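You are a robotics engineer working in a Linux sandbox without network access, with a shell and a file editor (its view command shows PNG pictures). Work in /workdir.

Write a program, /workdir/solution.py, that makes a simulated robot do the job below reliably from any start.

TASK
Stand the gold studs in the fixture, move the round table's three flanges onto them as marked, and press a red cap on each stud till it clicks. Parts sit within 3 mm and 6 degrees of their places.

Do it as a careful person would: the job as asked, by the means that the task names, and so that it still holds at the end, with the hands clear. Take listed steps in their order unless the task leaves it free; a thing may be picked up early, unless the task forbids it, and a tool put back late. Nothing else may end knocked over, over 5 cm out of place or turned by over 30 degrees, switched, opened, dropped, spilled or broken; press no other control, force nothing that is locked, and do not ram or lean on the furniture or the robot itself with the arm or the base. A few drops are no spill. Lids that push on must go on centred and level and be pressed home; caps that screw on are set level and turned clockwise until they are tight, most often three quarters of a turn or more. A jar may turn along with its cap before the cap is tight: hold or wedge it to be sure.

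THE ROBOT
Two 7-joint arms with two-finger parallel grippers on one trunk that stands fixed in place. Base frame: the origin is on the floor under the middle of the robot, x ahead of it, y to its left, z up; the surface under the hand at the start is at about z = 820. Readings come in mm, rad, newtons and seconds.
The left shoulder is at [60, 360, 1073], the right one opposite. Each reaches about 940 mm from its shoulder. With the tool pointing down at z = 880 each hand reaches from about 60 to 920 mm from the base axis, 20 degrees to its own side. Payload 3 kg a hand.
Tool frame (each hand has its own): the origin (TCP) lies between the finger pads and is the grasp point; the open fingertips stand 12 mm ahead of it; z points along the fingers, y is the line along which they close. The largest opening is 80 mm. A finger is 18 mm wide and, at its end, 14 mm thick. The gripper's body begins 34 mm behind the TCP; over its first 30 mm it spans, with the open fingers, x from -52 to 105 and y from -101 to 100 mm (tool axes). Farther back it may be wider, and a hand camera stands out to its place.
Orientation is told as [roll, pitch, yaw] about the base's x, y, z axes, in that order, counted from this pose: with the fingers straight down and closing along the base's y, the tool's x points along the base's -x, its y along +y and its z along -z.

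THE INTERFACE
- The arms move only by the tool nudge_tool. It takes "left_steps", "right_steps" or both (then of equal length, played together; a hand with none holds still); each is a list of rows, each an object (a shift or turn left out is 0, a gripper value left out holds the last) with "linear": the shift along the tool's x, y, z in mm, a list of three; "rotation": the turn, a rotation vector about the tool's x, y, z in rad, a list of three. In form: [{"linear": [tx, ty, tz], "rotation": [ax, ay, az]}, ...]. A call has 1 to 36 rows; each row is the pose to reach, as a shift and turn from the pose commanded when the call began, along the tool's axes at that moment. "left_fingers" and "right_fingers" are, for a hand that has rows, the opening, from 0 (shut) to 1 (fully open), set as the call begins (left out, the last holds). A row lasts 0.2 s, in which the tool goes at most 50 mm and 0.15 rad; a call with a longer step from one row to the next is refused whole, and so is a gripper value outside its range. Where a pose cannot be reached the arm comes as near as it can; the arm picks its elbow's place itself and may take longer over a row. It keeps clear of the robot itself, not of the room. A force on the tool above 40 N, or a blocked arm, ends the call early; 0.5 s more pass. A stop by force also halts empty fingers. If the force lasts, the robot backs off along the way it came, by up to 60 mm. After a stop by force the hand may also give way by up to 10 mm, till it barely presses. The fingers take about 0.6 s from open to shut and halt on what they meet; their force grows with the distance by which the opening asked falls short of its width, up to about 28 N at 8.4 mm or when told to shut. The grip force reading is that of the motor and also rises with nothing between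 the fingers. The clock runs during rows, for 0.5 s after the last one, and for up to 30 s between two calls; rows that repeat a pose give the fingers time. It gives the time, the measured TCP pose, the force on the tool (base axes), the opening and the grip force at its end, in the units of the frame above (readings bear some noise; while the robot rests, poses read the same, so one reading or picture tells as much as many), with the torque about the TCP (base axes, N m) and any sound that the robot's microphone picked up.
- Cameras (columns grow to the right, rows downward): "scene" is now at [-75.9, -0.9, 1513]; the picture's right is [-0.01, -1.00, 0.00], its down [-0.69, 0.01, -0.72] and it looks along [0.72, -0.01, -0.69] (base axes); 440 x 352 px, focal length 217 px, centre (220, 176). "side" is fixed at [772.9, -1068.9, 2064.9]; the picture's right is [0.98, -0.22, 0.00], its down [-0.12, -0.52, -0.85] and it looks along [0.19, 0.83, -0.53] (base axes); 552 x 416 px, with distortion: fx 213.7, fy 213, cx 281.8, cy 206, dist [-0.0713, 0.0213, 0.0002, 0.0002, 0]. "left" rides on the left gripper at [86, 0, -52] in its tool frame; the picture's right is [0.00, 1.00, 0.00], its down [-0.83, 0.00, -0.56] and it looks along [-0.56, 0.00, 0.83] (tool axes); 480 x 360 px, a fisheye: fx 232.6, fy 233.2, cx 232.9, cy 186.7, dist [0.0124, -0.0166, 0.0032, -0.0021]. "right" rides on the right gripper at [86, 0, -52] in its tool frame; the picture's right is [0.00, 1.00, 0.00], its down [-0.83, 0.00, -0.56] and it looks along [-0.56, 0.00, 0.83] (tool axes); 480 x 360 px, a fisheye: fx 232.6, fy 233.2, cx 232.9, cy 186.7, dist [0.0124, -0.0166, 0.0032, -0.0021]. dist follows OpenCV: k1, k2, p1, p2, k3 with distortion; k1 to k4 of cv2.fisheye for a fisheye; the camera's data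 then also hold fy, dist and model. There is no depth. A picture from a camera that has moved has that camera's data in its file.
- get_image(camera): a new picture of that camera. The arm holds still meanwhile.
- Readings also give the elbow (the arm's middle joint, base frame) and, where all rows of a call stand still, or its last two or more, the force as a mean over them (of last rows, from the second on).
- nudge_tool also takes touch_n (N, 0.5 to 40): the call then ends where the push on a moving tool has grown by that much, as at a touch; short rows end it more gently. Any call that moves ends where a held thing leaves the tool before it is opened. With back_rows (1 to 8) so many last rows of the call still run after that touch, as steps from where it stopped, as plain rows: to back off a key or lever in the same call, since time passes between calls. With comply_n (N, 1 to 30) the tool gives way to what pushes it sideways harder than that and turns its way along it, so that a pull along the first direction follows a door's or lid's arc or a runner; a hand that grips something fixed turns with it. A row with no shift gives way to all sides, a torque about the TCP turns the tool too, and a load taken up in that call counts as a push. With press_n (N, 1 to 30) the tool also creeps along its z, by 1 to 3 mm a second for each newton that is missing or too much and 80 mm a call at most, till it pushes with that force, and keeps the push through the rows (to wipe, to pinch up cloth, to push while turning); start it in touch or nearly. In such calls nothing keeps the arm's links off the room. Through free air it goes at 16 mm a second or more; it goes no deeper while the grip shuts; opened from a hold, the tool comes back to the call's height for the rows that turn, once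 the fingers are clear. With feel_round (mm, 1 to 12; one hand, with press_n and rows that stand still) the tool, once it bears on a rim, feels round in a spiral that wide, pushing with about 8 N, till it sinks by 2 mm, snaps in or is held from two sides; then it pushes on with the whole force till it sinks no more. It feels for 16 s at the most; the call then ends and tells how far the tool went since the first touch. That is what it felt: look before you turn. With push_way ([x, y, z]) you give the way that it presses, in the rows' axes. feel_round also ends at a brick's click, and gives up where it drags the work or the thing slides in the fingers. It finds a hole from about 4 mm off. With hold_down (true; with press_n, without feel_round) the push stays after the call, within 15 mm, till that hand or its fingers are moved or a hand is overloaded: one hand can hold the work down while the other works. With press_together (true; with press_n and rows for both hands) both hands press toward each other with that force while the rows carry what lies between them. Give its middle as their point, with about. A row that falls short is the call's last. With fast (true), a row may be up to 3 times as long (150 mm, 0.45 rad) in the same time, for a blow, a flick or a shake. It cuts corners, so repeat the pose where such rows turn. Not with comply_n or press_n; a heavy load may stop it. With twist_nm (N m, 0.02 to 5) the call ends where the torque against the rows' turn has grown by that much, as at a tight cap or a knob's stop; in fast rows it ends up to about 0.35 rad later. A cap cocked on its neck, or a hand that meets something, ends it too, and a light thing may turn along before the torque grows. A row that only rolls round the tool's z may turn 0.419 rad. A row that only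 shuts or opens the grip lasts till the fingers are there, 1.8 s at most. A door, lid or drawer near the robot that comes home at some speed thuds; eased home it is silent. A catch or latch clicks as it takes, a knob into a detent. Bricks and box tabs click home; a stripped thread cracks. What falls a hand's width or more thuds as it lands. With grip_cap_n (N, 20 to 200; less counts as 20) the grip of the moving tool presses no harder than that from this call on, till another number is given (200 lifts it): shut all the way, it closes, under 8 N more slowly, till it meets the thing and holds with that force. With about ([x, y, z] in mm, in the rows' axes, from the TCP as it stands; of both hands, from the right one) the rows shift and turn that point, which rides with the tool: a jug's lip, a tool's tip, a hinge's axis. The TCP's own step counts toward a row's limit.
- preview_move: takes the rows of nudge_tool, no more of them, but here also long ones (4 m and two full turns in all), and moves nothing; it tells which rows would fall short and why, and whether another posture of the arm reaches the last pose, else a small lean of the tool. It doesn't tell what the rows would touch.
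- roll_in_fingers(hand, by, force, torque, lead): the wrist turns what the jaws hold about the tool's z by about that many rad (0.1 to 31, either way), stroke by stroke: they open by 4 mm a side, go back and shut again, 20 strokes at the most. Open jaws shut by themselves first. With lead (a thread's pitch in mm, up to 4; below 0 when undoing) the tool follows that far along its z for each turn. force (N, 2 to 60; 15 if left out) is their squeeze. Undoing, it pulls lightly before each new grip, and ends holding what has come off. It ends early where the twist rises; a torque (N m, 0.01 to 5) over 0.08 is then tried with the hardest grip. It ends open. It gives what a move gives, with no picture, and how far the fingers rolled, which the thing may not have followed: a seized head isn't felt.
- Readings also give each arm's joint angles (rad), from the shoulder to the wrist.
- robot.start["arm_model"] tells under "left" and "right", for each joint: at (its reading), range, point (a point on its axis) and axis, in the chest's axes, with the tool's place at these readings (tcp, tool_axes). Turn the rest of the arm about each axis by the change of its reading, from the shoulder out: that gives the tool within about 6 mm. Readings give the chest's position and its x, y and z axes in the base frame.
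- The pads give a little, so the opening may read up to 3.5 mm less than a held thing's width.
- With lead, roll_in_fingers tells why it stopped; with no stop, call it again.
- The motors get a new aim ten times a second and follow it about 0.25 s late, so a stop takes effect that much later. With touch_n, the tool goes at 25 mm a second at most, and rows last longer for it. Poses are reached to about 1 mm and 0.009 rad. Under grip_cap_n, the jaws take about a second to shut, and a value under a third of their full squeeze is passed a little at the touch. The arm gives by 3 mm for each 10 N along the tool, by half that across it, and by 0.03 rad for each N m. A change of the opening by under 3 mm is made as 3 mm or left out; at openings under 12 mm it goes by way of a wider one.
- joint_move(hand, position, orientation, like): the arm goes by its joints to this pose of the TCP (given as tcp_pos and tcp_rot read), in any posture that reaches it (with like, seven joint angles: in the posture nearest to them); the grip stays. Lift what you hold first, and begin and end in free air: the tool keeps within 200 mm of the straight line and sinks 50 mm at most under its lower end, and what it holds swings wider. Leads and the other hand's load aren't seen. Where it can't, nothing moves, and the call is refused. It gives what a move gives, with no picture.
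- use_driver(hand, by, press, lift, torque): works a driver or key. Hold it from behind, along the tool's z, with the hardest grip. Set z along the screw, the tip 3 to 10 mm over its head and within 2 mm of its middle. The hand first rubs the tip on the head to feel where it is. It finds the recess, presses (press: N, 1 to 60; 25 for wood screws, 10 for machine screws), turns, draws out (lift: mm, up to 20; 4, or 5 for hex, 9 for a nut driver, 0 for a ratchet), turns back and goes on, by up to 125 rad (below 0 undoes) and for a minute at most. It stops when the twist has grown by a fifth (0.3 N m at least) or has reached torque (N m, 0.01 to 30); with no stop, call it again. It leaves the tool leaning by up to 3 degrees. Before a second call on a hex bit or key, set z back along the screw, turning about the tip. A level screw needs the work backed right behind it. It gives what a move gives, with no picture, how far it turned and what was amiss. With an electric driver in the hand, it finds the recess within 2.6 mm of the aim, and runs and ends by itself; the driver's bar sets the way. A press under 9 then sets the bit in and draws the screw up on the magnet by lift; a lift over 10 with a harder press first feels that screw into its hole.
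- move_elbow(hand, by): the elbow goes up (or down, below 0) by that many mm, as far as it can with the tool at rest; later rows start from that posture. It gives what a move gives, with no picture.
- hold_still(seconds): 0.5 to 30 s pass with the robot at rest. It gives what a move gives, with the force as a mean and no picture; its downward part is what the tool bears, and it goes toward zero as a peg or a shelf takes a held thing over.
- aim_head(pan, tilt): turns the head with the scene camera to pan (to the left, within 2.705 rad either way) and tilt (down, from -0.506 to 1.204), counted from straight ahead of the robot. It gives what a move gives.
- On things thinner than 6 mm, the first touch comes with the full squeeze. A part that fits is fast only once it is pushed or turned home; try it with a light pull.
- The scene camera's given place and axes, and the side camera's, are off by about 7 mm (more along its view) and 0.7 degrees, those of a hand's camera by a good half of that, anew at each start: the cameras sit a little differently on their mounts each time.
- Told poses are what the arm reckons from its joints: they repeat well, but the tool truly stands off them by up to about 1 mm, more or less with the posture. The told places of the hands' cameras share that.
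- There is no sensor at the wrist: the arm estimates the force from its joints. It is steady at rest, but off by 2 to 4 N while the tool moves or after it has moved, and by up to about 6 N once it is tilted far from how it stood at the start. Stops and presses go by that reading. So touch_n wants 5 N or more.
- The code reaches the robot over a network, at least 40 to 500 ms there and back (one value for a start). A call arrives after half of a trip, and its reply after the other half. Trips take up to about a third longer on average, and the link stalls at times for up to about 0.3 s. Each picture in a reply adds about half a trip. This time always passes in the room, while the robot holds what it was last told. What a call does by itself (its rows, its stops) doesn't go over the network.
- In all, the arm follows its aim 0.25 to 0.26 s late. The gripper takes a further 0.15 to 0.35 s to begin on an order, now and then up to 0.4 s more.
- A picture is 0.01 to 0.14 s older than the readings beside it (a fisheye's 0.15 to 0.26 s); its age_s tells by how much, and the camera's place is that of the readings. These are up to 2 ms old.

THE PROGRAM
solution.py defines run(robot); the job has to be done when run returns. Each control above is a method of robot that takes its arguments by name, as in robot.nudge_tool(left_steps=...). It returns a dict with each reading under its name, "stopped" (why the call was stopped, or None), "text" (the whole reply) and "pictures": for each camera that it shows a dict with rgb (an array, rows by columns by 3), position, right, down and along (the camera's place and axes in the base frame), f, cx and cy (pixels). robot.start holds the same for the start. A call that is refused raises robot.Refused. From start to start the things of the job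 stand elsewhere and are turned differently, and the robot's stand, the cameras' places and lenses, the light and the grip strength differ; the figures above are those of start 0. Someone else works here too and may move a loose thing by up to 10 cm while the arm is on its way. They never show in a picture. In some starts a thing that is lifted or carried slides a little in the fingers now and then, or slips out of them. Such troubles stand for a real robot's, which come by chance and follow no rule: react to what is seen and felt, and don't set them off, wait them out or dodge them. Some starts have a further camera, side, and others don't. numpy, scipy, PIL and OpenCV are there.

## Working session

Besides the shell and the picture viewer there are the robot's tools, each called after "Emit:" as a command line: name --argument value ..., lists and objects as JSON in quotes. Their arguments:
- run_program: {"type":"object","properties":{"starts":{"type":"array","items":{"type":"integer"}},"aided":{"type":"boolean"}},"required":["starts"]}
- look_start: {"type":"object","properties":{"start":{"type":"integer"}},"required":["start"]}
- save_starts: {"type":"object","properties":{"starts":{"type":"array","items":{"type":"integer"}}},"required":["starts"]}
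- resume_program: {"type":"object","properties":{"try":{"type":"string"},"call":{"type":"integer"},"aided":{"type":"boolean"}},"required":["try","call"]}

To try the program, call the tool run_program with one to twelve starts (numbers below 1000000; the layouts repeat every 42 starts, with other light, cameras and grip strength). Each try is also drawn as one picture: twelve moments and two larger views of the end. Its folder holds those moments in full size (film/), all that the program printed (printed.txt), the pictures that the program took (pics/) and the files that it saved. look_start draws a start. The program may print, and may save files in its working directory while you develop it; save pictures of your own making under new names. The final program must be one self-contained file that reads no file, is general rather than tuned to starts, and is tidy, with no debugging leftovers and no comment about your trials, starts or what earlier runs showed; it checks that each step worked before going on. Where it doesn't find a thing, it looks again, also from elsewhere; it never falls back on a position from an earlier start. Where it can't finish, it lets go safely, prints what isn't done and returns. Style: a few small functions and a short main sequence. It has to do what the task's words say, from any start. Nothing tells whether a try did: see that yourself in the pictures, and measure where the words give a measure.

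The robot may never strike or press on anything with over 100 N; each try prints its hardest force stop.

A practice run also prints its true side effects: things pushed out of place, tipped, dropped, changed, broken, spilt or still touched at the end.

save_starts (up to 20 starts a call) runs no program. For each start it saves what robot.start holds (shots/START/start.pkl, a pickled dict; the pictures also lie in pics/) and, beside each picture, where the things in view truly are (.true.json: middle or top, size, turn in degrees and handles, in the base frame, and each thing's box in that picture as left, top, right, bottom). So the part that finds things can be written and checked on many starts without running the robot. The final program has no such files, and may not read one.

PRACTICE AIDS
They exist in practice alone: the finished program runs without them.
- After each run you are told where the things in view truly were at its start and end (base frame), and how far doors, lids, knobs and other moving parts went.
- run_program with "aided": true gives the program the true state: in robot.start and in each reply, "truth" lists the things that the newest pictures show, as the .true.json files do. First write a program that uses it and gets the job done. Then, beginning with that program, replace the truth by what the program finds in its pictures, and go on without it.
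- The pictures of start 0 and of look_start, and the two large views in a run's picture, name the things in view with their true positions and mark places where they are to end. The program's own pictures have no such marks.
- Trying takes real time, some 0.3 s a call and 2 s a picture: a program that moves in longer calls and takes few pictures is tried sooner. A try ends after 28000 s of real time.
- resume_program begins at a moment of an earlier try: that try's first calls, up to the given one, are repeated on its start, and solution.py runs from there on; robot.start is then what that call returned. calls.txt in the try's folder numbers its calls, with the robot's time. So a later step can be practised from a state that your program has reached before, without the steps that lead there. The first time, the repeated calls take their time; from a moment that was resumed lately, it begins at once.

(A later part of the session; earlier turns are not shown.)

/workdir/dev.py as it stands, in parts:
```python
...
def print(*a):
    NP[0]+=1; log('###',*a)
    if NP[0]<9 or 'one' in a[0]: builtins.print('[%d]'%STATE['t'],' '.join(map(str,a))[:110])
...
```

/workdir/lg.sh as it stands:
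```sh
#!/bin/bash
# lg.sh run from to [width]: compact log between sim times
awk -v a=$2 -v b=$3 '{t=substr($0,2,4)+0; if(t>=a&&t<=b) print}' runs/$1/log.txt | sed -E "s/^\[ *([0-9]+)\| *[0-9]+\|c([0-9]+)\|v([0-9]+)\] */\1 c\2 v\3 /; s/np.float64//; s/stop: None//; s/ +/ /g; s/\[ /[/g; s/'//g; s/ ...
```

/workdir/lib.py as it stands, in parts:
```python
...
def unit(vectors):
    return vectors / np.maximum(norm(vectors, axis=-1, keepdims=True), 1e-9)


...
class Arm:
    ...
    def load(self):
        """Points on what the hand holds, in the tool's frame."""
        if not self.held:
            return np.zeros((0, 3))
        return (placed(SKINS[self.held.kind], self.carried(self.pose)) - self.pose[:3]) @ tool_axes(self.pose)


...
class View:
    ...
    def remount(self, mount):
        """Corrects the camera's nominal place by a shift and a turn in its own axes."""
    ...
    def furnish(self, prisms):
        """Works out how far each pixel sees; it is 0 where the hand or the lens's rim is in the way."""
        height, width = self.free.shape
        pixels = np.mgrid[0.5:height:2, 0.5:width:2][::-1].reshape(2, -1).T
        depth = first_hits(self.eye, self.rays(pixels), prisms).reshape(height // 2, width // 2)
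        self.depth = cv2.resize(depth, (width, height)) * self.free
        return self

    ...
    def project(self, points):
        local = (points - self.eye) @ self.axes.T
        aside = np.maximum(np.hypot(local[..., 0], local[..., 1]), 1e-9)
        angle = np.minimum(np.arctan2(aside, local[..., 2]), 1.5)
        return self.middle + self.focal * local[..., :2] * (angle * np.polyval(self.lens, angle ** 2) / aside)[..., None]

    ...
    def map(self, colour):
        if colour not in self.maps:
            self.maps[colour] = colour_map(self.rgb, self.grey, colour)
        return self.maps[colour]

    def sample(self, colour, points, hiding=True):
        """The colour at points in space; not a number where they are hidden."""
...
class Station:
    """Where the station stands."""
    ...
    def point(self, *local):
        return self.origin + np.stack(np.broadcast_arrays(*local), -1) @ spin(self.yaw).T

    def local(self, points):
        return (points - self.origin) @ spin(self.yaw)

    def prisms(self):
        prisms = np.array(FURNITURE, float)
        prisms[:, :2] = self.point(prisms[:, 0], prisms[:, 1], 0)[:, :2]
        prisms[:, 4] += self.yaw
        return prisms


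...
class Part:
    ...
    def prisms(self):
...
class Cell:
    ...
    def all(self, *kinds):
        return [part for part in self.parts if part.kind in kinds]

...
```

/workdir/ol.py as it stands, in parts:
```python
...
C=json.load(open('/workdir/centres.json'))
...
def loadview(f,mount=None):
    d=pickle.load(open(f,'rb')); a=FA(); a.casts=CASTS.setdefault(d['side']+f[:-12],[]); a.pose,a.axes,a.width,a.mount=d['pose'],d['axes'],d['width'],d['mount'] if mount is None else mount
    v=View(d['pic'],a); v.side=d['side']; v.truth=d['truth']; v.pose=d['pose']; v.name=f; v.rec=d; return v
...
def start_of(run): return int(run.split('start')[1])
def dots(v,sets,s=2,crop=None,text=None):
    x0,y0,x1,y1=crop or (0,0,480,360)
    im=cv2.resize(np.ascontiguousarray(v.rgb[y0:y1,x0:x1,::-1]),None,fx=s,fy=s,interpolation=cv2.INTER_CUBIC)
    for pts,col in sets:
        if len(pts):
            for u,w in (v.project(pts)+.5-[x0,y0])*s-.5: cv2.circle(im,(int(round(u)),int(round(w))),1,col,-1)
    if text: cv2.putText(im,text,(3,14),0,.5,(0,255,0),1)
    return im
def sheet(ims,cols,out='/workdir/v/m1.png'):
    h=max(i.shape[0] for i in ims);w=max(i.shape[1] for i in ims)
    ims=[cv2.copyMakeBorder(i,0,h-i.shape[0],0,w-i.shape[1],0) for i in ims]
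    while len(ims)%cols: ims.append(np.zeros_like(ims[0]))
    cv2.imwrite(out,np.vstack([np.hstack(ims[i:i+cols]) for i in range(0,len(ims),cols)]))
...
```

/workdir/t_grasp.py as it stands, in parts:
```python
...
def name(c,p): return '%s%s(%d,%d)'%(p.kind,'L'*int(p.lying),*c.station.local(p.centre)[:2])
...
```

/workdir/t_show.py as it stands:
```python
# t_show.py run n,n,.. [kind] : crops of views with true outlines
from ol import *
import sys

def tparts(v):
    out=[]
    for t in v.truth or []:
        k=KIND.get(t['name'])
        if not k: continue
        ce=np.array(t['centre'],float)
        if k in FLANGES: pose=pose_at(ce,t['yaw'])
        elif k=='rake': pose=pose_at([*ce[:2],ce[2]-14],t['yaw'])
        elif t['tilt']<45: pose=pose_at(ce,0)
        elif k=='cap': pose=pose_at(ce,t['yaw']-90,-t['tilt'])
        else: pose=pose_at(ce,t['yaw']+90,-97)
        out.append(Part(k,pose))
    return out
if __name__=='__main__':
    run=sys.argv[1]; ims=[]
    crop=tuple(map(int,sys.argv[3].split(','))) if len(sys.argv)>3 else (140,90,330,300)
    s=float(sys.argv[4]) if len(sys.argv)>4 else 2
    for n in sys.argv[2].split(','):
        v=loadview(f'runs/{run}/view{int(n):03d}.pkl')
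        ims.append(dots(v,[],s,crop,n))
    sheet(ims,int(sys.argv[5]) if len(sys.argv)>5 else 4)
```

```bash
cd /workdir && grep -n "c373\|c372\|c371\|c370\|c42[2-6]" runs/024_start8/log.txt | cut -c1-200; sed -n '369,375p;422,427p' runs/024_start8/calls.txt | cut -c1-260; ./lg.sh 024_start41 0 1000 150 | grep -E "sweep|Setback|rake_out|shove|return_rake|gather" | cut -c1-170
```

```text
164:[ 530| 824|c373|v56] ### Setback: the right hand did not get there (out of reach)
165:[ 530| 824|c373|v56] recover  
183:[ 589| 907|c422|v65]   nudge r {'right_fingers': 0.0} @ [-328.4 -258.1  843.7] F [-0.4 -1.4 -1.5] w 9.1 stop: None  
184:[ 596| 920|c426|v65] ### Setback: the right hand did not get there (out of reach)
185:[ 596| 920|c426|v65] recover  
369 521.8 s nudge_tool
370 523.2 s nudge_tool
371 523.3 s preview_move
372 526.2 s nudge_tool
373 529.6 s nudge_tool
374 530.7 s hold_still
375 531.7 s hold_still
422 588.8 s nudge_tool
423 590.1 s nudge_tool
424 590.2 s preview_move
425 593.3 s nudge_tool
426 595.8 s nudge_tool
427 596.9 s hold_still
208 c136 v24 shove cap[-143.8 -98.8 827. 147.6 -90. ] 
208 c136 v24 shove stud[-88.6 -106.5 838.5 0. 0. ] 
208 c136 v24 rake_out cap[-143.8 -98.8 827. 147.6 -90. ] 
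278 c175 v29 sweep right [-279.8 16.3 862.5 186. 45. ] [-190.5 -16.2 862.5 186. 45. ] [-190.5 -16.2 849.5 186. 45. ] [-196. -47.7 849.5 186. 45. ] gri
317 c199 v32 shove cap[-145. -120.3 827. -8.2 -90. ] 
317 c199 v32 shove stud[-88.6 -106.5 838.5 0. 0. ] 
317 c199 v32 rake_out cap[-145. -120.3 827. -8.2 -90. ] 
340 c211 v33 sweep right [-272.7 -3.2 862.5 195. 35. ] [-198.5 -30.2 862.5 195. 35. ] [-183.4 -35.7 849.5 195. 35. ] [-198.9 -54.1 849.5 195. 35. ] gr
411 c254 v38 shove stud[-88.6 -106.5 838.5 0. 0. ] 
411 c254 v38 rake_out stud[-88.6 -106.5 838.5 0. 0. ] 
430 c265 v39 sweep left [-273.4 -112.1 862.5 -149. 18. ] [-184.2 -79.6 862.5 -149. 18. ] [-184.2 -79.6 855.5 -149. 18. ] [-140.2 -155.8 855.5 -149. 18
507 c310 v46 shove stud[-89.5 -106.4 838.5 0. 0. ] 
507 c310 v46 rake_out stud[-89.5 -106.4 838.5 0. 0. ] 
532 c323 v47 sweep left [-74.6 -287.8 862.5 -121. 18. ] [-58.1 -194.2 862.5 -121. 18. ] [-58.1 -194.2 855.5 -121. 18. ] [-155.1 -138.2 855.5 -121. 18.
572 c358 v54 shove stud[-89. -106.4 838.5 0. 0. ] 
572 c358 v54 rake_out stud[-89. -106.4 838.5 0. 0. ] 
596 c374 v56 sweep left [-273.9 -112. 862.5 -149. 18. ] [-184.6 -79.5 862.5 -149. 18. ] [-184.6 -79.5 855.5 -149. 18. ] [-140.6 -155.7 855.5 -149. 18.
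671 c419 v63 shove stud[-89. -105.5 838.5 0. 0. ] 
671 c419 v63 rake_out stud[-89. -105.5 838.5 0. 0. ] 
693 c431 v64 sweep right [-273.9 -111.1 862.5 211. 18. ] [-184.6 -78.6 862.5 211. 18. ] [-184.6 -78.6 855.5 211. 18. ] [-140.6 -154.8 855.5 211. 18. ]
771 c478 v71 shove stud[-88.6 -105.8 838.5 0. 0. ] 
771 c478 v71 rake_out stud[-88.6 -105.8 838.5 0. 0. ] 
791 c489 v72 sweep right [-273.4 -111.3 862.5 211. 18. ] [-184.2 -78.9 862.5 211. 18. ] [-184.2 -78.9 855.5 211. 18. ] [-140.2 -155.1 855.5 211. 18. ]
825 c505 v73 ### Setback: a rake is not where it was
835 c515 v75 shove stud[-88.6 -105.8 838.5 0. 0. ] 
835 c515 v75 rake_out stud[-88.6 -105.8 838.5 0. 0. ] 
867 c539 v79 sweep right [-273.4 -111.3 862.5 211. 18. ] [-184.2 -78.9 862.5 211. 18. ] [-184.2 -78.9 855.5 211. 18. ] [-140.2 -155.1 855.5 211. 18. ]
944 c584 v84 return_rake 
979 c609 v87 ### gather done
```

```bash
cd /workdir && ./lg.sh 024_start41 425 600 230 | cut -c1-250 | grep -v "^.*tidy" | head -60; ./lg.sh 024_start41 860 945 230 | grep -v tidy | head -24
```

```text
426 c262 v39 nudge l {f: 0.0} @ [-342.5 -326.3 843.8] F [0.9 -0.9 0.1] w 8.9 
430 c265 v39 sweep left [-273.4 -112.1 862.5 -149. 18. ] [-184.2 -79.6 862.5 -149. 18. ] [-184.2 -79.6 855.5 -149. 18. ] [-140.2 -155.8 855.5 -149. 18. ] grip [31.5 23.3 32. 509.6 -17.9]
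435 c266 v39 nudge l {touch_n: 9} @ [-273.8 -112.6 862.7] F [2.1 -3.4 -1.6] w 8.9 
440 c267 v39 nudge l {touch_n: 9} @ [-187.8 -80.7 862.6] F [0.1 -1.2 -1.5] w 8.9 stop: stopped in row 20 (left hand): the force on the tool changed by as muc 
441 c268 v39 nudge l {touch_n: 9} @ [-187.6 -80.4 858. ] F [-1.8 -1.6 -4. ] w 8.9 stop: stopped in row 2 (left hand): the force on the tool changed by as much 
442 c269 v39 nudge l {touch_n: 9} @ [-187.1 -80.9 858.5] F [-5.1 0.3 -0.2] w 8.9 stop: stopped in row 2 (left hand): the force on the tool changed by as much 
443 c270 v39 nudge l {touch_n: 9} @ [-186.6 -85.2 858.9] F [-0.4 -2.5 -0.1] w 9.2 stop: stopped in row 3 (left hand): the force on the tool changed by as much 
450 c274 v39 set_aside left 
456 c278 v39 nudge l {touch_n: 6} @ [-385.6 -279.8 844.3] F [1.5 -2.7 3.2] w 9.2 
458 c279 v39 nudge l {f: 0.3} @ [-386. -279.2 843.2] F [0.8 -2.3 1. ] w 24.1 
460 c282 v40 confirm rake[-342.1 -274.1 823. 366.9 0. ] sup 1.00 0.49 err [0.4 0.7 -14. ] tyaw -173.0 tilt 0
460 c282 v40 find_again stud[-88.6 -106.5 838.5 0. 0. ] [44. -76.2 0. ] 
460 c282 v40 look_round [770.9 92.1 838.5] 
471 c290 v42 review 2 lacking [stud] brass[55. -123.7 891.5 55.6 0. ] blue[-145.5 -27. 893.8 91. 0. ] rake[-342.1 -274.1 823. 366.9 0. ]
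471 c290 v42 look_round [775.4 84.7 829. ] 
484 c299 v44 review 2 lacking [stud] brass[51.7 -118. 891.5 50. 0. ] blue[-145.5 -27. 893.8 91. 0. ] rake[-342.1 -274.1 823. 366.9 0. ]
484 c299 v44 look_round [775.4 134.7 829. ] 
507 c310 v46 review 2 lacking [] brass[51.7 -118. 891.5 50. 0. ] blue[-145.5 -27. 893.8 91. 0. ] stud[-124.4 -500.5 838.5 0. 0. ] stud[-182.5 -481.8 838.5 0. 0. ] stud[-169.7 -531.2 838.5 0. 0. ] cap[-289. -411.7 827. 96.3 -90. ] 
507 c310 v46 shove stud[-89.5 -106.4 838.5 0. 0. ] 
507 c310 v46 rake_out stud[-89.5 -106.4 838.5 0. 0. ] 
519 c315 v46 nudge l {f: (0.31)} @ [-298.3 -269.6 931. ] F [2.5 -2.2 0.4] w 24.1 
522 c318 v47 confirm rake[-342.6 -274.1 823. 368.1 0. ] sup 1.00 0.47 err [-0.2 0.7 -14. ] tyaw -173.0 tilt 0
522 c318 v47 grasp left rake[-342.6 -274.1 823. 368.1 0. ] [518.3 7.1 844. -23.1 18. ] 10.0 
525 c319 v47 nudge l {touch_n: 7} @ [-297.3 -267.5 844.1] F [0.8 -0.3 0.1] w 24.1 
526 c320 v47 nudge l {f: 0.0} @ [-297.3 -267.4 844.2] F [0.8 -0.8 0. ] w 8.9 
532 c323 v47 sweep left [-74.6 -287.8 862.5 -121. 18. ] [-58.1 -194.2 862.5 -121. 18. ] [-58.1 -194.2 855.5 -121. 18. ] [-155.1 -138.2 855.5 -121. 18. ] grip [30.7 -24. 32.1 391.4 -17.7]
536 c324 v47 nudge l {touch_n: 9} @ [-73.9 -286.7 883.6] F [-0.4 -1.2 0.9] w 8.9 stop: stopped in row 16 (left hand): the force on the tool changed by as muc 
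537 c325 v47 nudge l {touch_n: 9} @ [-74.3 -286.3 883.9] F [-1.3 -3.6 1.4] w 8.9 stop: stopped in row 3 (left hand): the force on the tool changed by as much 
539 c326 v47 set_aside left 
546 c330 v47 nudge l {touch_n: 6} @ [-337.5 -325.9 845.2] F [1.8 -0.9 3.2] w 8.9 
548 c331 v47 nudge l {f: 0.3} @ [-337.7 -325.4 843.9] F [0. 0. 0.6] w 23.7 
550 c334 v48 confirm rake[-342.7 -280.2 823. 277.2 0. ] sup 1.00 0.45 err [-0.3 0.5 -14. ] tyaw 96.0 tilt 0
550 c334 v48 find_again stud[-89.5 -106.4 838.5 0. 0. ] [-97. 56. 0.] 
550 c334 v48 look_round [628.9 224.3 838.5] 
559 c342 v50 review 2 lacking [stud] blue[-146.4 -30.2 892.9 89.7 0. ] cap[-427. -189.3 827. 146.7 -90. ] cap[-386.1 -127.6 827. 351.3 -90. ]
559 c342 v50 look_round [625.4 234.7 829. ] 
566 c350 v52 review 2 lacking [stud] blue[-145.3 -27.6 892.7 90.5 0. ] cap[-427. -189.3 827. 146.7 -90. ] cap[-425.5 -236.4 832. -0.4 0. ] cap[-386.1 -127.6 827. 351.3 -90. ] rake[-342.7 -280.2 823. 277.2 0. ]
566 c350 v52 look_round [675.4 259.7 829. ] 
572 c358 v54 review 2 lacking [] blue[-145.3 -27.6 892.7 90.5 0. ] cap[-427. -189.3 827. 146.7 -90. ] cap[-425.5 -236.4 832. -0.4 0. ] cap[-386.1 -127.6 827. 351.3 -90. ] rake[-342.7 -280.2 823. 277.2 0. ] stud[-89. -106.4 838.5 0
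572 c358 v54 shove stud[-89. -106.4 838.5 0. 0. ] 
572 c358 v54 rake_out stud[-89. -106.4 838.5 0. 0. ] 
581 c361 v54 nudge l {f: (0.31)} @ [-336.8 -325.7 930.6] F [1.8 -1.1 0.6] w 23.7 
583 c364 v55 confirm rake[-342.7 -280.2 823. 273.6 0. ] sup 1.00 0.61 err [-0.3 0.5 -14. ] tyaw 96.0 tilt 0
587 c369 v56 confirm rake[-342.6 -280.6 823. 273.9 0. ] sup 1.00 0.60 err [-0.1 0.1 -14. ] tyaw 96.0 tilt 0
587 c369 v56 grasp left rake[-342.6 -280.6 823. 273.9 0. ] [476. -51.8 844. -56.4 18. ] 10.0 
590 c370 v56 nudge l {touch_n: 7} @ [-339.4 -326.4 844.5] F [1.8 -0.9 0.7] w 23.7 
591 c371 v56 nudge l {f: 0.0} @ [-339.5 -326.4 844.7] F [1.4 -0.2 1.2] w 8.9 
596 c374 v56 sweep left [-273.9 -112. 862.5 -149. 18. ] [-184.6 -79.5 862.5 -149. 18. ] [-184.6 -79.5 855.5 -149. 18. ] [-140.6 -155.7 855.5 -149. 18. ] grip [31.5 22.8 32.7 330.3 -17.5]
862 c535 v79 nudge r {touch_n: 7} @ [-362.3 -237.8 844.4] F [0.3 -1. 1.4] w 24.1 
863 c536 v79 nudge r {f: 0.0} @ [-362.2 -237.8 844.4] F [0.3 -0.7 1.2] w 8.9 
867 c539 v79 sweep right [-273.4 -111.3 862.5 211. 18. ] [-184.2 -78.9 862.5 211. 18. ] [-184.2 -78.9 855.5 211. 18. ] [-140.2 -155.1 855.5 211. 18. ] grip [31.4 23.2 32.6 150. -17.9]
872 c540 v79 nudge r {touch_n: 9} @ [-273.6 -110.9 862. ] F [-1.3 0.7 1.3] w 8.9 
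876 c541 v79 nudge r {touch_n: 9} @ [-185. -78.7 863.1] F [-0.8 -1.1 0. ] w 8.9 
877 c542 v79 nudge r {touch_n: 9} @ [-184.4 -78.5 856.8] F [-0.8 0.3 2.9] w 8.9 
881 c543 v79 nudge r {touch_n: 9} @ [-140.3 -155.7 854.7] F [-1.8 0.4 0.1] w 8.9 
889 c547 v79 set_aside right 
896 c551 v79 nudge r {touch_n: 6} @ [-362.1 -239.8 844.8] F [-1. 0. -2.] w 8.9 stop: stopped in row 13 (right hand): the force on the tool changed by as mu 
898 c552 v79 nudge r {f: 0.3} @ [-362.1 -239.8 845. ] F [0.9 -0.9 0.5] w 23.7 
900 c555 v80 confirm rake[-343. -281.7 823. 291.7 0. ] sup 1.00 0.50 err [0.4 1. -14. ] tyaw 113.0 tilt 0
900 c555 v80 find_again stud[-88.6 -105.8 838.5 0. 0. ] [44. -76.2 0. ] 
900 c555 v80 look_round [770.9 92.8 838.5] 
913 c565 v82 review 2 lacking [] brass[51.9 -117.9 891.5 49.1 0. ] blue[-145.3 -27.6 892.7 90.5 0. ] stud[-47.7 -180. 838.5 0. 0. ]
913 c566 v82 preview: left hand would fall short: row 4, 5, 6, 7, 8, 9 (row 4: the arm is stretched; short by 3.0 mm and 0.419 rad; 
923 c570 v82 nudge l {f: (0.31)} @ [-64.6 -208.9 925.5] F [2.6 -2.3 -0.1] w 24.1 
926 c573 v83 confirm stud[-47.7 -180. 838.5 0. 0. ] sup 0.00 0.00 err [382.7 143.8 0.5] tyaw -150.0 tilt 0
926 c573 v83 grasp left stud[-47.7 -180. 838.5 0. 0. ] [765.7 91.3 850.4 -120. 38. ] 10.0 
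929 c574 v83 nudge l {touch_n: 7} @ [-49.3 -183.4 850.8] F [0.8 -2.4 2.1] w 24.1 
930 c575 v83 nudge l {f: 0.0} @ [-49.4 -183.4 851. ] F [1.4 -1. 0.7] w 8.5 
932 c576 v83 set_aside left 
940 c580 v83 nudge l {touch_n: 6} @ [-431.4 -282.2 850.9] F [0.9 -1.9 2.3] w 8.5 
941 c581 v83 nudge l {f: 0.29} @ [-431.4 -282.2 850.9] F [0.8 -2. 2. ] w 23.7 
944 c584 v84 confirm stud[-429.3 -279.2 838.5 60.5 0. ] sup 1.00 0.75 err [0.1 -0.5 0.5] tyaw -77.0 tilt 0
```

```bash
cd /workdir && ./lg.sh 024_start41 596 830 150 | grep -E "sweep|touch_n: 9" | cut -c1-130; for r in 024_start8 024_start20 024_start22; do echo $r; ./lg.sh $r 0 1300 150 | grep -E "sweep|touch_n: 9" | cut -c1-130; done; grep -c "stop: stopped" runs/02[34]*/log.txt;  grep -c "touch_n" runs/02[34]*/log.txt
```

```text
596 c374 v56 sweep left [-273.9 -112. 862.5 -149. 18. ] [-184.6 -79.5 862.5 -149. 18. ] [-184.6 -79.5 855.5 -149. 18. ] [-140.6 -1
601 c375 v56 nudge l {touch_n: 9} @ [-274.1 -112.1 861.7] F [2.6 -3.2 0.6] w 8.9 
606 c376 v56 nudge l {touch_n: 9} @ [-188.3 -80. 862.4] F [0.1 -1.9 -3.1] w 8.9 stop: stopped in row 20 (left hand): the force on 
607 c377 v56 nudge l {touch_n: 9} @ [-188.1 -80.6 859.6] F [-2.7 -2.5 -1.5] w 8.9 stop: stopped in row 2 (left hand): the force on
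608 c378 v56 nudge l {touch_n: 9} @ [-187.6 -81.9 859.8] F [-2.4 -4. -0.9] w 9.2 stop: stopped in row 2 (left hand): the force on 
609 c379 v56 nudge l {touch_n: 9} @ [-186.2 -82.3 859.9] F [0.2 -2.3 -2. ] w 9.2 stop: stopped in row 2 (left hand): the force on 
693 c431 v64 sweep right [-273.9 -111.1 862.5 211. 18. ] [-184.6 -78.6 862.5 211. 18. ] [-184.6 -78.6 855.5 211. 18. ] [-140.6 -15
698 c432 v64 nudge r {touch_n: 9} @ [-273.9 -110.7 862.7] F [-1.9 -0.2 -0.6] w 8.9 
702 c433 v64 nudge r {touch_n: 9} @ [-188.6 -77.3 863. ] F [-9. -1.7 0.8] w 8.9 
704 c434 v64 nudge r {touch_n: 9} @ [-188.3 -76.3 858.3] F [-1.1 -2.9 -1.7] w 8.9 stop: stopped in row 2 (right hand): the force o
705 c435 v64 nudge r {touch_n: 9} @ [-188.2 -79.3 858.3] F [-4.7 -1.6 0.1] w 8.9 stop: stopped in row 3 (right hand): the force on
706 c436 v64 nudge r {touch_n: 9} @ [-187.9 -79.3 858.5] F [-3.9 -2. 0. ] w 8.9 stop: stopped in row 3 (right hand): the force on 
791 c489 v72 sweep right [-273.4 -111.3 862.5 211. 18. ] [-184.2 -78.9 862.5 211. 18. ] [-184.2 -78.9 855.5 211. 18. ] [-140.2 -15
795 c490 v72 nudge r {touch_n: 9} @ [-273.3 -111.2 863. ] F [-1.5 -0.1 -2.2] w 8.9 
800 c491 v72 nudge r {touch_n: 9} @ [-188.7 -78.8 862. ] F [-1.6 0.6 -1.1] w 8.9 stop: stopped in row 19 (right hand): the force o
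802 c492 v72 nudge r {touch_n: 9} @ [-187.5 -79.1 859.5] F [0.2 0.1 -2.4] w 8.9 stop: stopped in row 2 (right hand): the force on 
806 c493 v72 nudge r {touch_n: 9} @ [-139.5 -154.2 856.7] F [-1.4 5.9 -0.2] w 8.9 
024_start8
244 c178 v30 sweep right [-65. -313.8 862.5 62. 0. ] [-87.4 -185.7 862.5 62. 0. ] [-87.4 -185.7 855.5 62. 0. ] [-184.3 -129.6 855.
248 c179 v30 nudge r {touch_n: 9} @ [-64. -314.6 879. ] F [1.7 0. -0.6] w 9.1 stop: stopped in row 18 (right hand): the force on t
250 c180 v30 nudge r {touch_n: 9} @ [-65.1 -316. 865.6] F [-2.7 1.2 6.2] w 9.1 
252 c181 v30 nudge r {touch_n: 9} @ [-70. -288.2 861.7] F [1.8 -0.2 -2.5] w 9.1 stop: stopped in row 8 (right hand): the force on 
253 c182 v30 nudge r {touch_n: 9} @ [-71.8 -278.1 861.6] F [1.5 -1.1 -1.7] w 9.1 stop: stopped in row 5 (right hand): the force on
314 c232 v39 sweep right [-283.8 -33.5 862.5 183. 35. ] [-204.8 -33.6 862.5 183. 35. ] [-188.8 -33.6 849.5 183. 35. ] [-197.2 -80.
318 c233 v39 nudge r {touch_n: 9} @ [-283. -33.7 862.2] F [1.1 -1.3 -1.1] w 9.0 
321 c234 v39 nudge r {touch_n: 9} @ [-204.5 -34.4 862.9] F [2.3 -0.2 -1.1] w 9.0 
323 c235 v39 nudge r {touch_n: 9} @ [-188.9 -34.1 848.7] F [1.2 -0.9 -3.5] w 9.0 
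326 c236 v39 nudge r {touch_n: 9} @ [-197.5 -81.2 850. ] F [1.7 -0.7 -3.3] w 9.0 
373 c268 v43 sweep right [-270.8 -114. 862.5 211. 18. ] [-196.5 -87.1 862.5 211. 18. ] [-181.5 -81.7 855.5 211. 18. ] [-137.6 -157
377 c269 v43 nudge r {touch_n: 9} @ [-270.5 -113.8 861.9] F [1.6 -0.6 -3.9] w 9.0 
381 c270 v43 nudge r {touch_n: 9} @ [-196.2 -87.7 862.6] F [0. -1.2 -2.4] w 9.0 
383 c271 v43 nudge r {touch_n: 9} @ [-188. -82.2 858. ] F [2.4 0.6 -3. ] w 9.0 stop: stopped in row 4 (right hand): the force on t
384 c272 v43 nudge r {touch_n: 9} @ [-181.6 -83.2 856.8] F [-3.4 -0.9 -2. ] w 8.8 
388 c273 v43 nudge r {touch_n: 9} @ [-136.1 -156.5 854.5] F [4.6 5.3 -2.1] w 8.8 
445 c314 v49 sweep right [-270.8 -114. 862.5 211. 18. ] [-196.5 -87.1 862.5 211. 18. ] [-181.5 -81.7 855.5 211. 18. ] [-137.6 -157
449 c315 v49 nudge r {touch_n: 9} @ [-269.8 -114. 862.7] F [1.9 -2.2 -2.4] w 9.0 
453 c316 v49 nudge r {touch_n: 9} @ [-196.1 -88.2 862.6] F [1.2 0.5 -3. ] w 9.0 
454 c317 v49 nudge r {touch_n: 9} @ [-181.9 -82.1 855.6] F [-3.6 -1.1 -0.4] w 8.8 
455 c318 v49 nudge r {touch_n: 9} @ [-180.8 -83.4 855.5] F [0.1 0.1 -0.7] w 8.8 stop: stopped in row 2 (right hand): the force on 
459 c319 v49 nudge r {touch_n: 9} @ [-135.8 -157. 855.1] F [3. 3.2 -3.7] w 9.0 
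024_start20
294 c197 v32 sweep left [-252.4 -159.3 862.5 -119. 18. ] [-122.4 -159.3 862.5 -119. 18. ] [-122.4 -159.3 855.5 -119. 18. ] [-170.9
298 c198 v32 nudge l {touch_n: 9} @ [-252.9 -159.5 862.6] F [0.2 0. -3.7] w 9.0 
304 c199 v32 nudge l {touch_n: 9} @ [-122.7 -159.5 862.5] F [0.8 0.5 -4.2] w 9.0 
305 c200 v32 nudge l {touch_n: 9} @ [-122.5 -158.9 855.1] F [1.2 0.6 -3.3] w 9.0 
308 c201 v32 nudge l {touch_n: 9} @ [-170.5 -132.3 855.8] F [0.7 -0.5 -2.7] w 9.0 
362 c239 v37 sweep right [-281. 34.1 862.5 191. 35. ] [-206.7 7. 862.5 191. 35. ] [-191.7 1.6 849.5 191. 35. ] [-202.6 -28.5 849.5
367 c240 v37 nudge r {touch_n: 9} @ [-280.9 33.5 862.9] F [1. 2. -1.5] w 9.0 
370 c241 v37 nudge r {touch_n: 9} @ [-207.3 7. 862.3] F [-0.3 2.9 -3.5] w 9.0 
372 c242 v37 nudge r {touch_n: 9} @ [-192.1 1.2 849.9] F [-0.8 2.3 -3.1] w 9.0 
374 c243 v37 nudge r {touch_n: 9} @ [-202.6 -28.5 849.6] F [0.9 3.6 -3. ] w 9.0 
424 c276 v41 sweep left [-40.7 -292.7 862.5 -114. 18. ] [-57.2 -199.2 862.5 -114. 18. ] [-57.2 -199.2 849.5 -114. 18. ] [-79.8 -19
429 c277 v41 nudge l {touch_n: 9} @ [-40.6 -293.4 866.6] F [-0.5 1.3 -3.1] w 9.0 stop: stopped in row 19 (left hand): the force on
433 c278 v41 nudge l {touch_n: 9} @ [-57.1 -199.1 862.8] F [0.2 0.9 -3. ] w 9.0 
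435 c279 v41 nudge l {touch_n: 9} @ [-57.2 -198.6 849. ] F [0.3 1. -2.4] w 9.0 
436 c280 v41 nudge l {touch_n: 9} @ [-79.7 -191.4 849.6] F [0.2 1.2 -3.3] w 9.0 
490 c321 v47 sweep left [-272.1 -147.2 862.5 -128. 18. ] [-142.1 -147.2 862.5 -128. 18. ] [-142.1 -147.2 849.5 -128. 18. ] [-183.6
495 c322 v47 nudge l {touch_n: 9} @ [-272.7 -147.3 862.4] F [-0.3 0.6 -2.8] w 9.0 
501 c323 v47 nudge l {touch_n: 9} @ [-141.4 -147.3 862.8] F [-0.2 -0.1 -2.4] w 9.0 
502 c324 v47 nudge l {touch_n: 9} @ [-141.9 -147.1 849.3] F [0. -0.6 -2.1] w 9.0 
504 c325 v47 nudge l {touch_n: 9} @ [-184. -123.5 849.6] F [0.6 0. -3.1] w 9.0 
024_start22
279 c177 v30 sweep right [-68.8 -266.2 840.5 30. 0. ] [-68.7 -346.2 840.5 30. 0. ] grip 
282 c178 v30 nudge r {touch_n: 9} @ [-67.5 -265.2 840.3] F [-0.7 0.3 -0.1] w 80.0 
287 c179 v30 nudge r {touch_n: 9} @ [-67. -346.2 839.9] F [0.3 2.4 -0.2] w 80.0 
runs/023_start28/log.txt:23
runs/023_start32/log.txt:19
runs/024_start20/log.txt:5
runs/024_start22/log.txt:1
runs/024_start41/log.txt:21
runs/024_start8/log.txt:9
runs/023_start28/log.txt:87
runs/023_start32/log.txt:124
runs/024_start20/log.txt:40
runs/024_start22/log.txt:14
runs/024_start41/log.txt:65
runs/024_start8/log.txt:44
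```

```bash
cd /workdir && cat > t_pt.py <<'EOF'
# t_pt.py run x,y,z [half px] : crops of the nearest views round a station point
from t_show import *
import sys
run=sys.argv[1]; P=np.array(list(map(float,sys.argv[2].split(','))))
h=int(sys.argv[3]) if len(sys.argv)>3 else 50
cx=np.array(C[str(start_of(run)%42)] if isinstance(C,dict) else C[start_of(run)%42]); S=Station(np.r_[cx[:2],0],0); Q=S.point(*P)
L=[]
for f in sorted(glob.glob(f'runs/{run}/view*.pkl'))[16:]:
    v=loadview(f)
    if norm(v.eye-Q)>300: continue
    v.furnish(S.prisms())
    if np.isfinite(v.sample('light',Q[None]))[0] and all(unit(v.eye-Q)@unit(w.eye-Q)<0.98 for w in L): L.append(v)
L=sorted(L,key=lambda v:norm(v.eye-Q))[:8]; ims=[]
for v in L:
    u,w=v.project(Q).astype(int); u=np.clip(u,h,480-h); w=np.clip(w,h,360-h)
    ims.append(dots(v,[(Q[None],(0,0,255))],360/(2*h),(u-h,w-h,u+h,w+h),v.name[-7:-4]+' %s'%S.local(v.eye).astype(int)))
sheet(ims,4)
EOF
python t_pt.py 024_start41 -83,-80,832 45
```

```text
(no output)
```

View /workdir/v/m1.png

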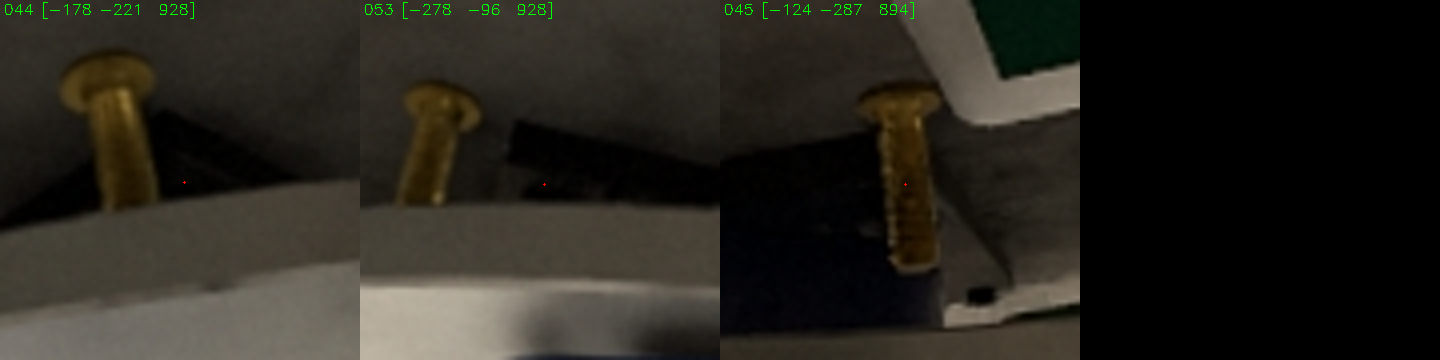

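```bash
cd /workdir && cat > t_x.py <<'EOF'
from t_show import *
ims=[]
for run,ns in (('024_start41',(45,7,8,9)),('024_start8',(7,8,9)),('024_start20',(7,9))):
    cx=np.array(C[str(start_of(run)%42)] if isinstance(C,dict) else C[start_of(run)%42]); S=Station(np.r_[cx[:2],0],0)
    m=pickle.load(open(f'runs/{run}/view020.pkl','rb'))
    for n in ns:
        v=loadview(f'runs/{run}/view{n:03d}.pkl')
        if n<16:
            for f in sorted(glob.glob(f'runs/{run}/view*.pkl'))[17:]:
                d=pickle.load(open(f,'rb'))
                if d['side']==v.side: v.remount(d['mount']); break
        v.rgb=(255*np.clip(v.rgb/255*2.5,0,1)**0.55).astype(np.uint8)
        pts=S.point(np.array([-76,-76,76,76]),np.array([-76,76,76,-76]),830)
        u,w=v.project(S.point(-70,-40,832)).astype(int); u=np.clip(u,110,370); w=np.clip(w,45,315)
        ims.append(dots(v,[(pts,(0,0,255))],2.4,(u-110,w-45,u+110,w+45),f'{run[-4:]} {n} %s'%S.local(v.eye).astype(int)))
sheet(ims,3)
EOF
python t_x.py
```

```text
(no output)
```

View /workdir/v/m1.png

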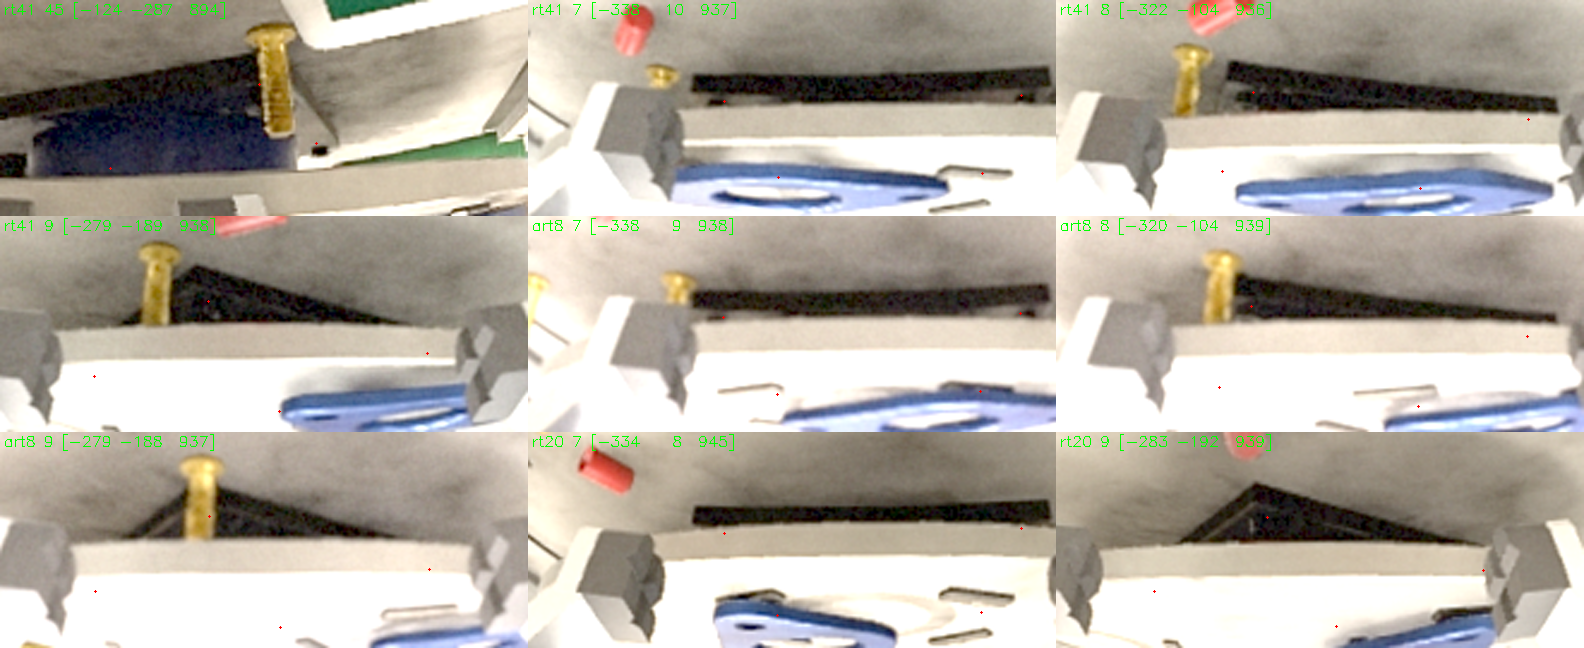

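```bash
cd /workdir && grep -h "sweep" runs/024_start8/log.txt | head -1 | cut -c1-330; grep -h "sweep" runs/024_start41/log.txt | sed -n 4p | cut -c1-330; grep -h "sweep" runs/024_start20/log.txt | sed -n 3p | cut -c1-330; python t_pt.py 024_start8 -60,-250,835 110
```

```text
[ 244| 389|c178|v30]  sweep right [ -65.  -313.8  862.5   62.     0. ] [ -87.4 -185.7  862.5   62.     0. ] [ -87.4 -185.7  855.5   62.     0. ] [-184.3 -129.6  855.5   62.     0. ] grip [-45.1  11.1  20.9  13.9   0. ]
[ 532| 776|c323|v47]  sweep left [ -74.6 -287.8  862.5 -121.    18. ] [ -58.1 -194.2  862.5 -121.    18. ] [ -58.1 -194.2  855.5 -121.    18. ] [-155.1 -138.2  855.5 -121.    18. ] grip [ 30.7 -24.   32.1 391.4 -17.7]
[ 424| 650|c276|v41]  sweep left [ -40.7 -292.7  862.5 -114.    18. ] [ -57.2 -199.2  862.5 -114.    18. ] [ -57.2 -199.2  849.5 -114.    18. ] [ -79.8 -191.   849.5 -114.    18. ] grip [ 24.8 -31.9  30.4  44.3 -17.6]
```

View /workdir/v/m1.png

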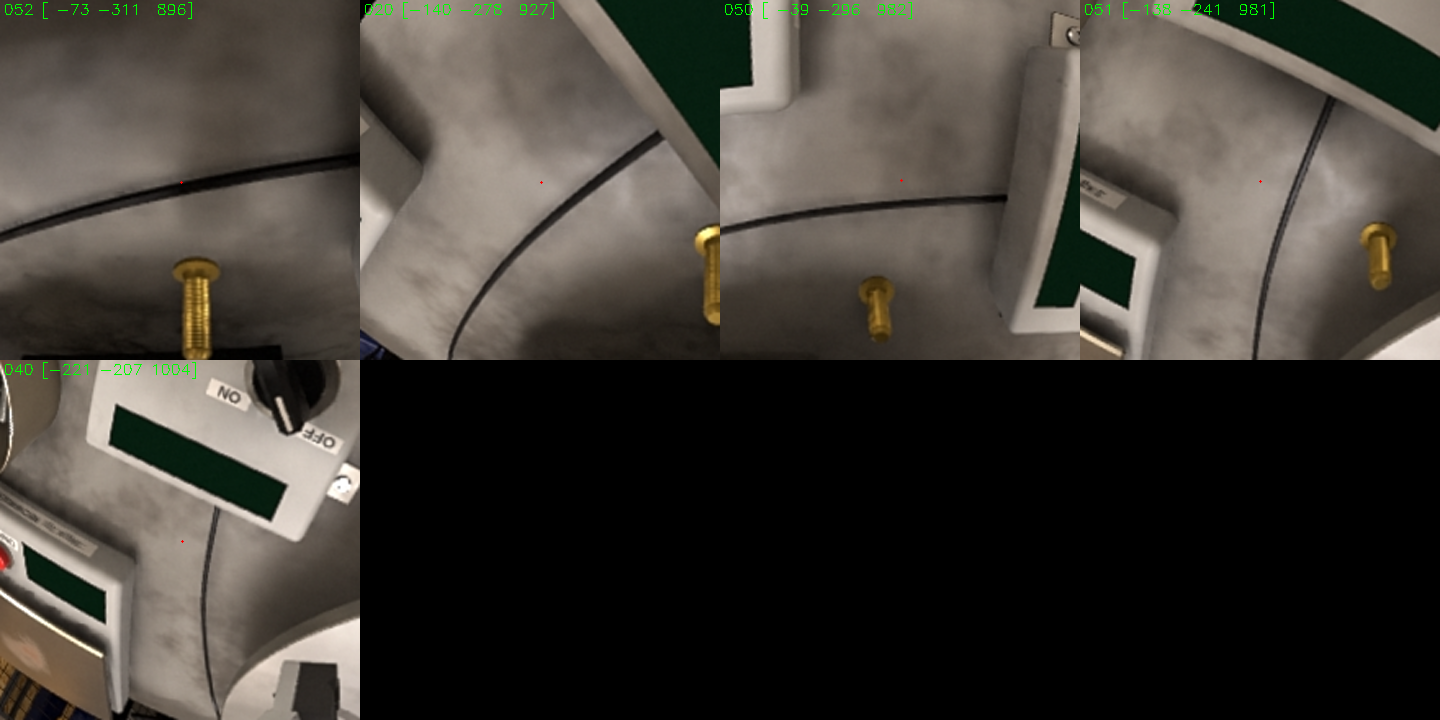

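```bash
cd /workdir && cat > t_x.py <<'EOF'
from t_show import *
ims=[]
def edges(S,x0,x1,y0,y1,z):
    c=np.array([[x0,y0],[x1,y0],[x1,y1],[x0,y1],[x0,y0]],float)
    p=np.vstack([np.linspace(a,b,int(norm(b-a)/5)) for a,b in zip(c,c[1:])]); return S.point(p[:,0],p[:,1],z)
for run,ns in (('024_start8',(40,50,51)),('024_start41',(11,12)),('024_start20',(11,))):
    cx=np.array(C[str(start_of(run)%42)] if isinstance(C,dict) else C[start_of(run)%42]); S=Station(np.r_[cx[:2],0],0)
    for n in ns:
        v=loadview(f'runs/{run}/view{n:03d}.pkl')
        if n<16:
            for f in sorted(glob.glob(f'runs/{run}/view*.pkl'))[17:]:
                d=pickle.load(open(f,'rb'))
                if d['side']==v.side: v.remount(d['mount']); break
        u,w=v.project(S.point(-60,-270,850)).astype(int); u=np.clip(u,130,350); w=np.clip(w,100,260)
        ims.append(dots(v,[(edges(S,-15,100,-470,-280,856),(0,0,255)),(edges(S,-15,100,-470,-280,820),(255,0,0)),(edges(S,-227.5,-112.5,-311,-188.5,860),(0,0,255)),(edges(S,-227.5,-112.5,-311,-188.5,820),(255,0,0))],2,(u-130,w-100,u+130,w+100),f'{run[-4:]} {n} %s'%S.local(v.eye).astype(int)))
sheet(ims,3)
EOF
python t_x.py
```

```text
(no output)
```

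View /workdir/v/m1.png

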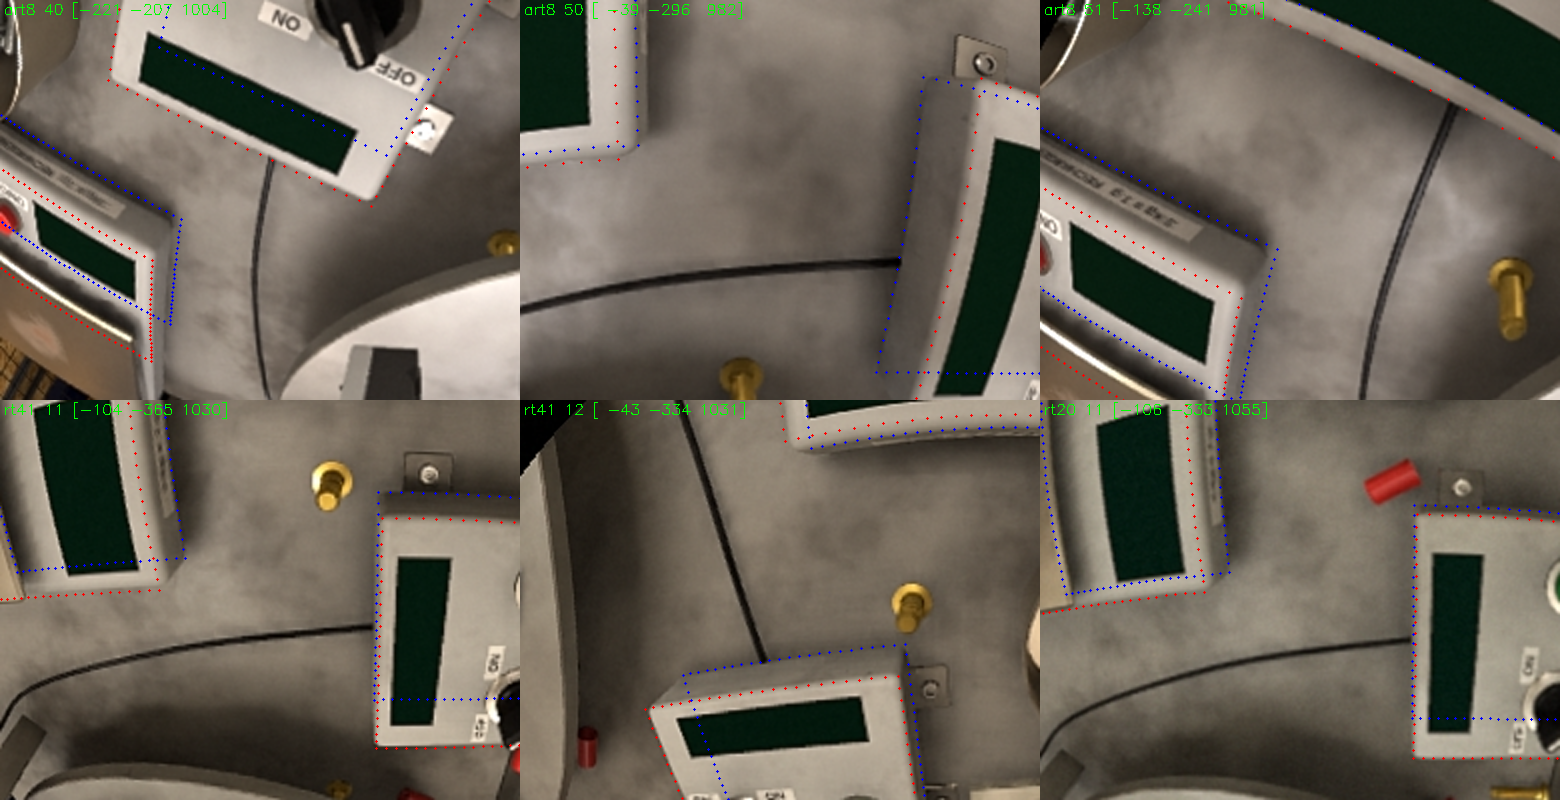

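```bash
cd /workdir && cp solution.py /tmp/sol_bak.py && cat > solution.py <<'EOF'
from PIL import Image
def run(robot):
    for k in ('right_tcp_pos','right_tcp_rot','right_contact_force','right_torque','right_elbow'): print(k,robot.start[k])
    for c in ('right','scene'):
        Image.fromarray(robot.get_image(camera=c)['pictures'][c]['rgb']).save(f'a_{c}.png')
    r=robot.nudge_tool(right_steps=[{'linear':[0,0,z]} for z in (2,4,6,8)],touch_n=9)
    print(r['right_tcp_pos'],r['right_contact_force'],r['right_torque'],r['stopped'])
    for c in ('right','scene'):
        Image.fromarray(robot.get_image(camera=c)['pictures'][c]['rgb']).save(f'b_{c}.png')
EOF
```

```text
(no output)
```

Emit:
resume_program --try "024_start8" --call 179 --aided true

```text
start 8: the program ran to its end; ended at 251 s after 5 calls; force stops 0; side effects: studded flange was pushed out of place; studded flange is still touched; picture: runs/025_start8/film.png
truly, at the start (base frame, mm): gold stud middle [619.0, -465.0, 838.0], turned 21.0 degrees; gold stud middle [490.0, -393.0, 838.0], turned -43.0 degrees; gold stud middle [664.0, 32.0, 838.0], turned 101.0 degrees; gold stud middle [676.0, -63.0, 838.0], turned 63.0 degrees; gold stud middle [635.0, -364.0, 838.0], turned 165.0 degrees; gold stud middle [586.0, -419.0, 838.0], turned 135.0 degrees; brass flange middle [806.0, 25.0, 891.0], turned -145.0 degrees; copper flange middle [765.0, 253.0, 891.0], turned -180.0 degrees; blue flange middle [635.0, 152.0, 894.0], turned -90.0 degrees; red thread cap middle [573.0, -471.0, 827.0], turned -155.0 degrees; red thread cap middle [487.0, -98.0, 827.0], turned -172.0 degrees; red thread cap middle [582.0, 33.0, 827.0], turned 40.0 degrees; red thread cap middle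 [517.0, -173.0, 827.0], turned -19.0 degrees; red thread cap middle [587.0, -299.0, 827.0], turned -120.0 degrees; red thread cap middle [590.0, -266.0, 827.0], turned -77.0 degrees; small round table middle [765.0, 125.0, 882.0], turned to -0.0 degrees (shut 0.0, open 360.0)
truly, at the end (base frame, mm): gold stud middle [619.0, -465.0, 838.0], turned 21.0 degrees; gold stud middle [490.0, -393.0, 838.0], turned -43.0 degrees; gold stud middle [664.0, 32.0, 838.0], turned 101.0 degrees; gold stud middle [337.0, -68.0, 838.0], turned -177.0 degrees; gold stud middle [635.0, -364.0, 838.0], turned 165.0 degrees; gold stud middle [586.0, -419.0, 838.0], turned 135.0 degrees; brass flange middle [806.0, 25.0, 891.0], turned -145.0 degrees; copper flange middle [765.0, 253.0, 891.0], turned -180.0 degrees; blue flange middle [635.0, 152.0, 894.0], turned -90.0 degrees; red thread cap middle [573.0, -471.0, 827.0], turned -155.0 degrees; red thread cap middle [380.0, 80.0, 827.0], turned -152.0 degrees; red thread cap middle [388.0, -169.0, 827.0], turned 38.0 degrees; red thread cap middle [335.0, -23.0, 827.0], turned 59.0 degrees; red thread cap middle [587.0, -299.0, 827.0], turned -120.0 degrees; red thread cap middle [590.0, -266.0, 827.0], turned -77.0 degrees; bare studded flange middle [716.0, -144.0, 873.0], turned -109.0 degrees
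truly, parts that move: small round table turns from 0 (shut) to 360 (open) degrees: -0 at the start, -0 to -0 on the way, -0 at the end; round table power switch turns from 0 (shut) to 90 (open) degrees: 0 at the start, 0 to 0 on the way, 0 at the end; round table index button slides from 0 (shut) to 4 (open) mm: -0 at the start, -0 to -0 on the way, -0 at the end
right_tcp_pos [701.1, -189.6, 879.0]
right_tcp_rot [-0.01, -0.007, 1.082]
right_contact_force [1.7, 0.0, -0.6]
right_torque [-0.17, 0.31, 0.09]
right_elbow [255.9, -167.9, 1250.0]
[700.6, -189.3, 876.0] [0.2, 1.2, -1.4] [-0.26, 0.12, 0.07] stopped in row 4 (right hand): the force on the tool changed by as much as was asked; the commanded pose now lies on the row's line, as far along as the tool got
```

```bash
cd /workdir && cp /tmp/sol_bak.py solution.py; python - <<'EOF'
import cv2,numpy as np
a=cv2.imread('runs/025_start8/a_right.png'); s=cv2.imread('runs/025_start8/a_scene.png')
print(s.shape)
c=s[90:200,200:347]
cv2.imwrite('v/m1.png',np.hstack([cv2.resize(a,(880,660),interpolation=cv2.INTER_CUBIC),cv2.resize(c,(882,660),interpolation=cv2.INTER_CUBIC)]))
EOF
```

```text
(352, 440, 3)
```

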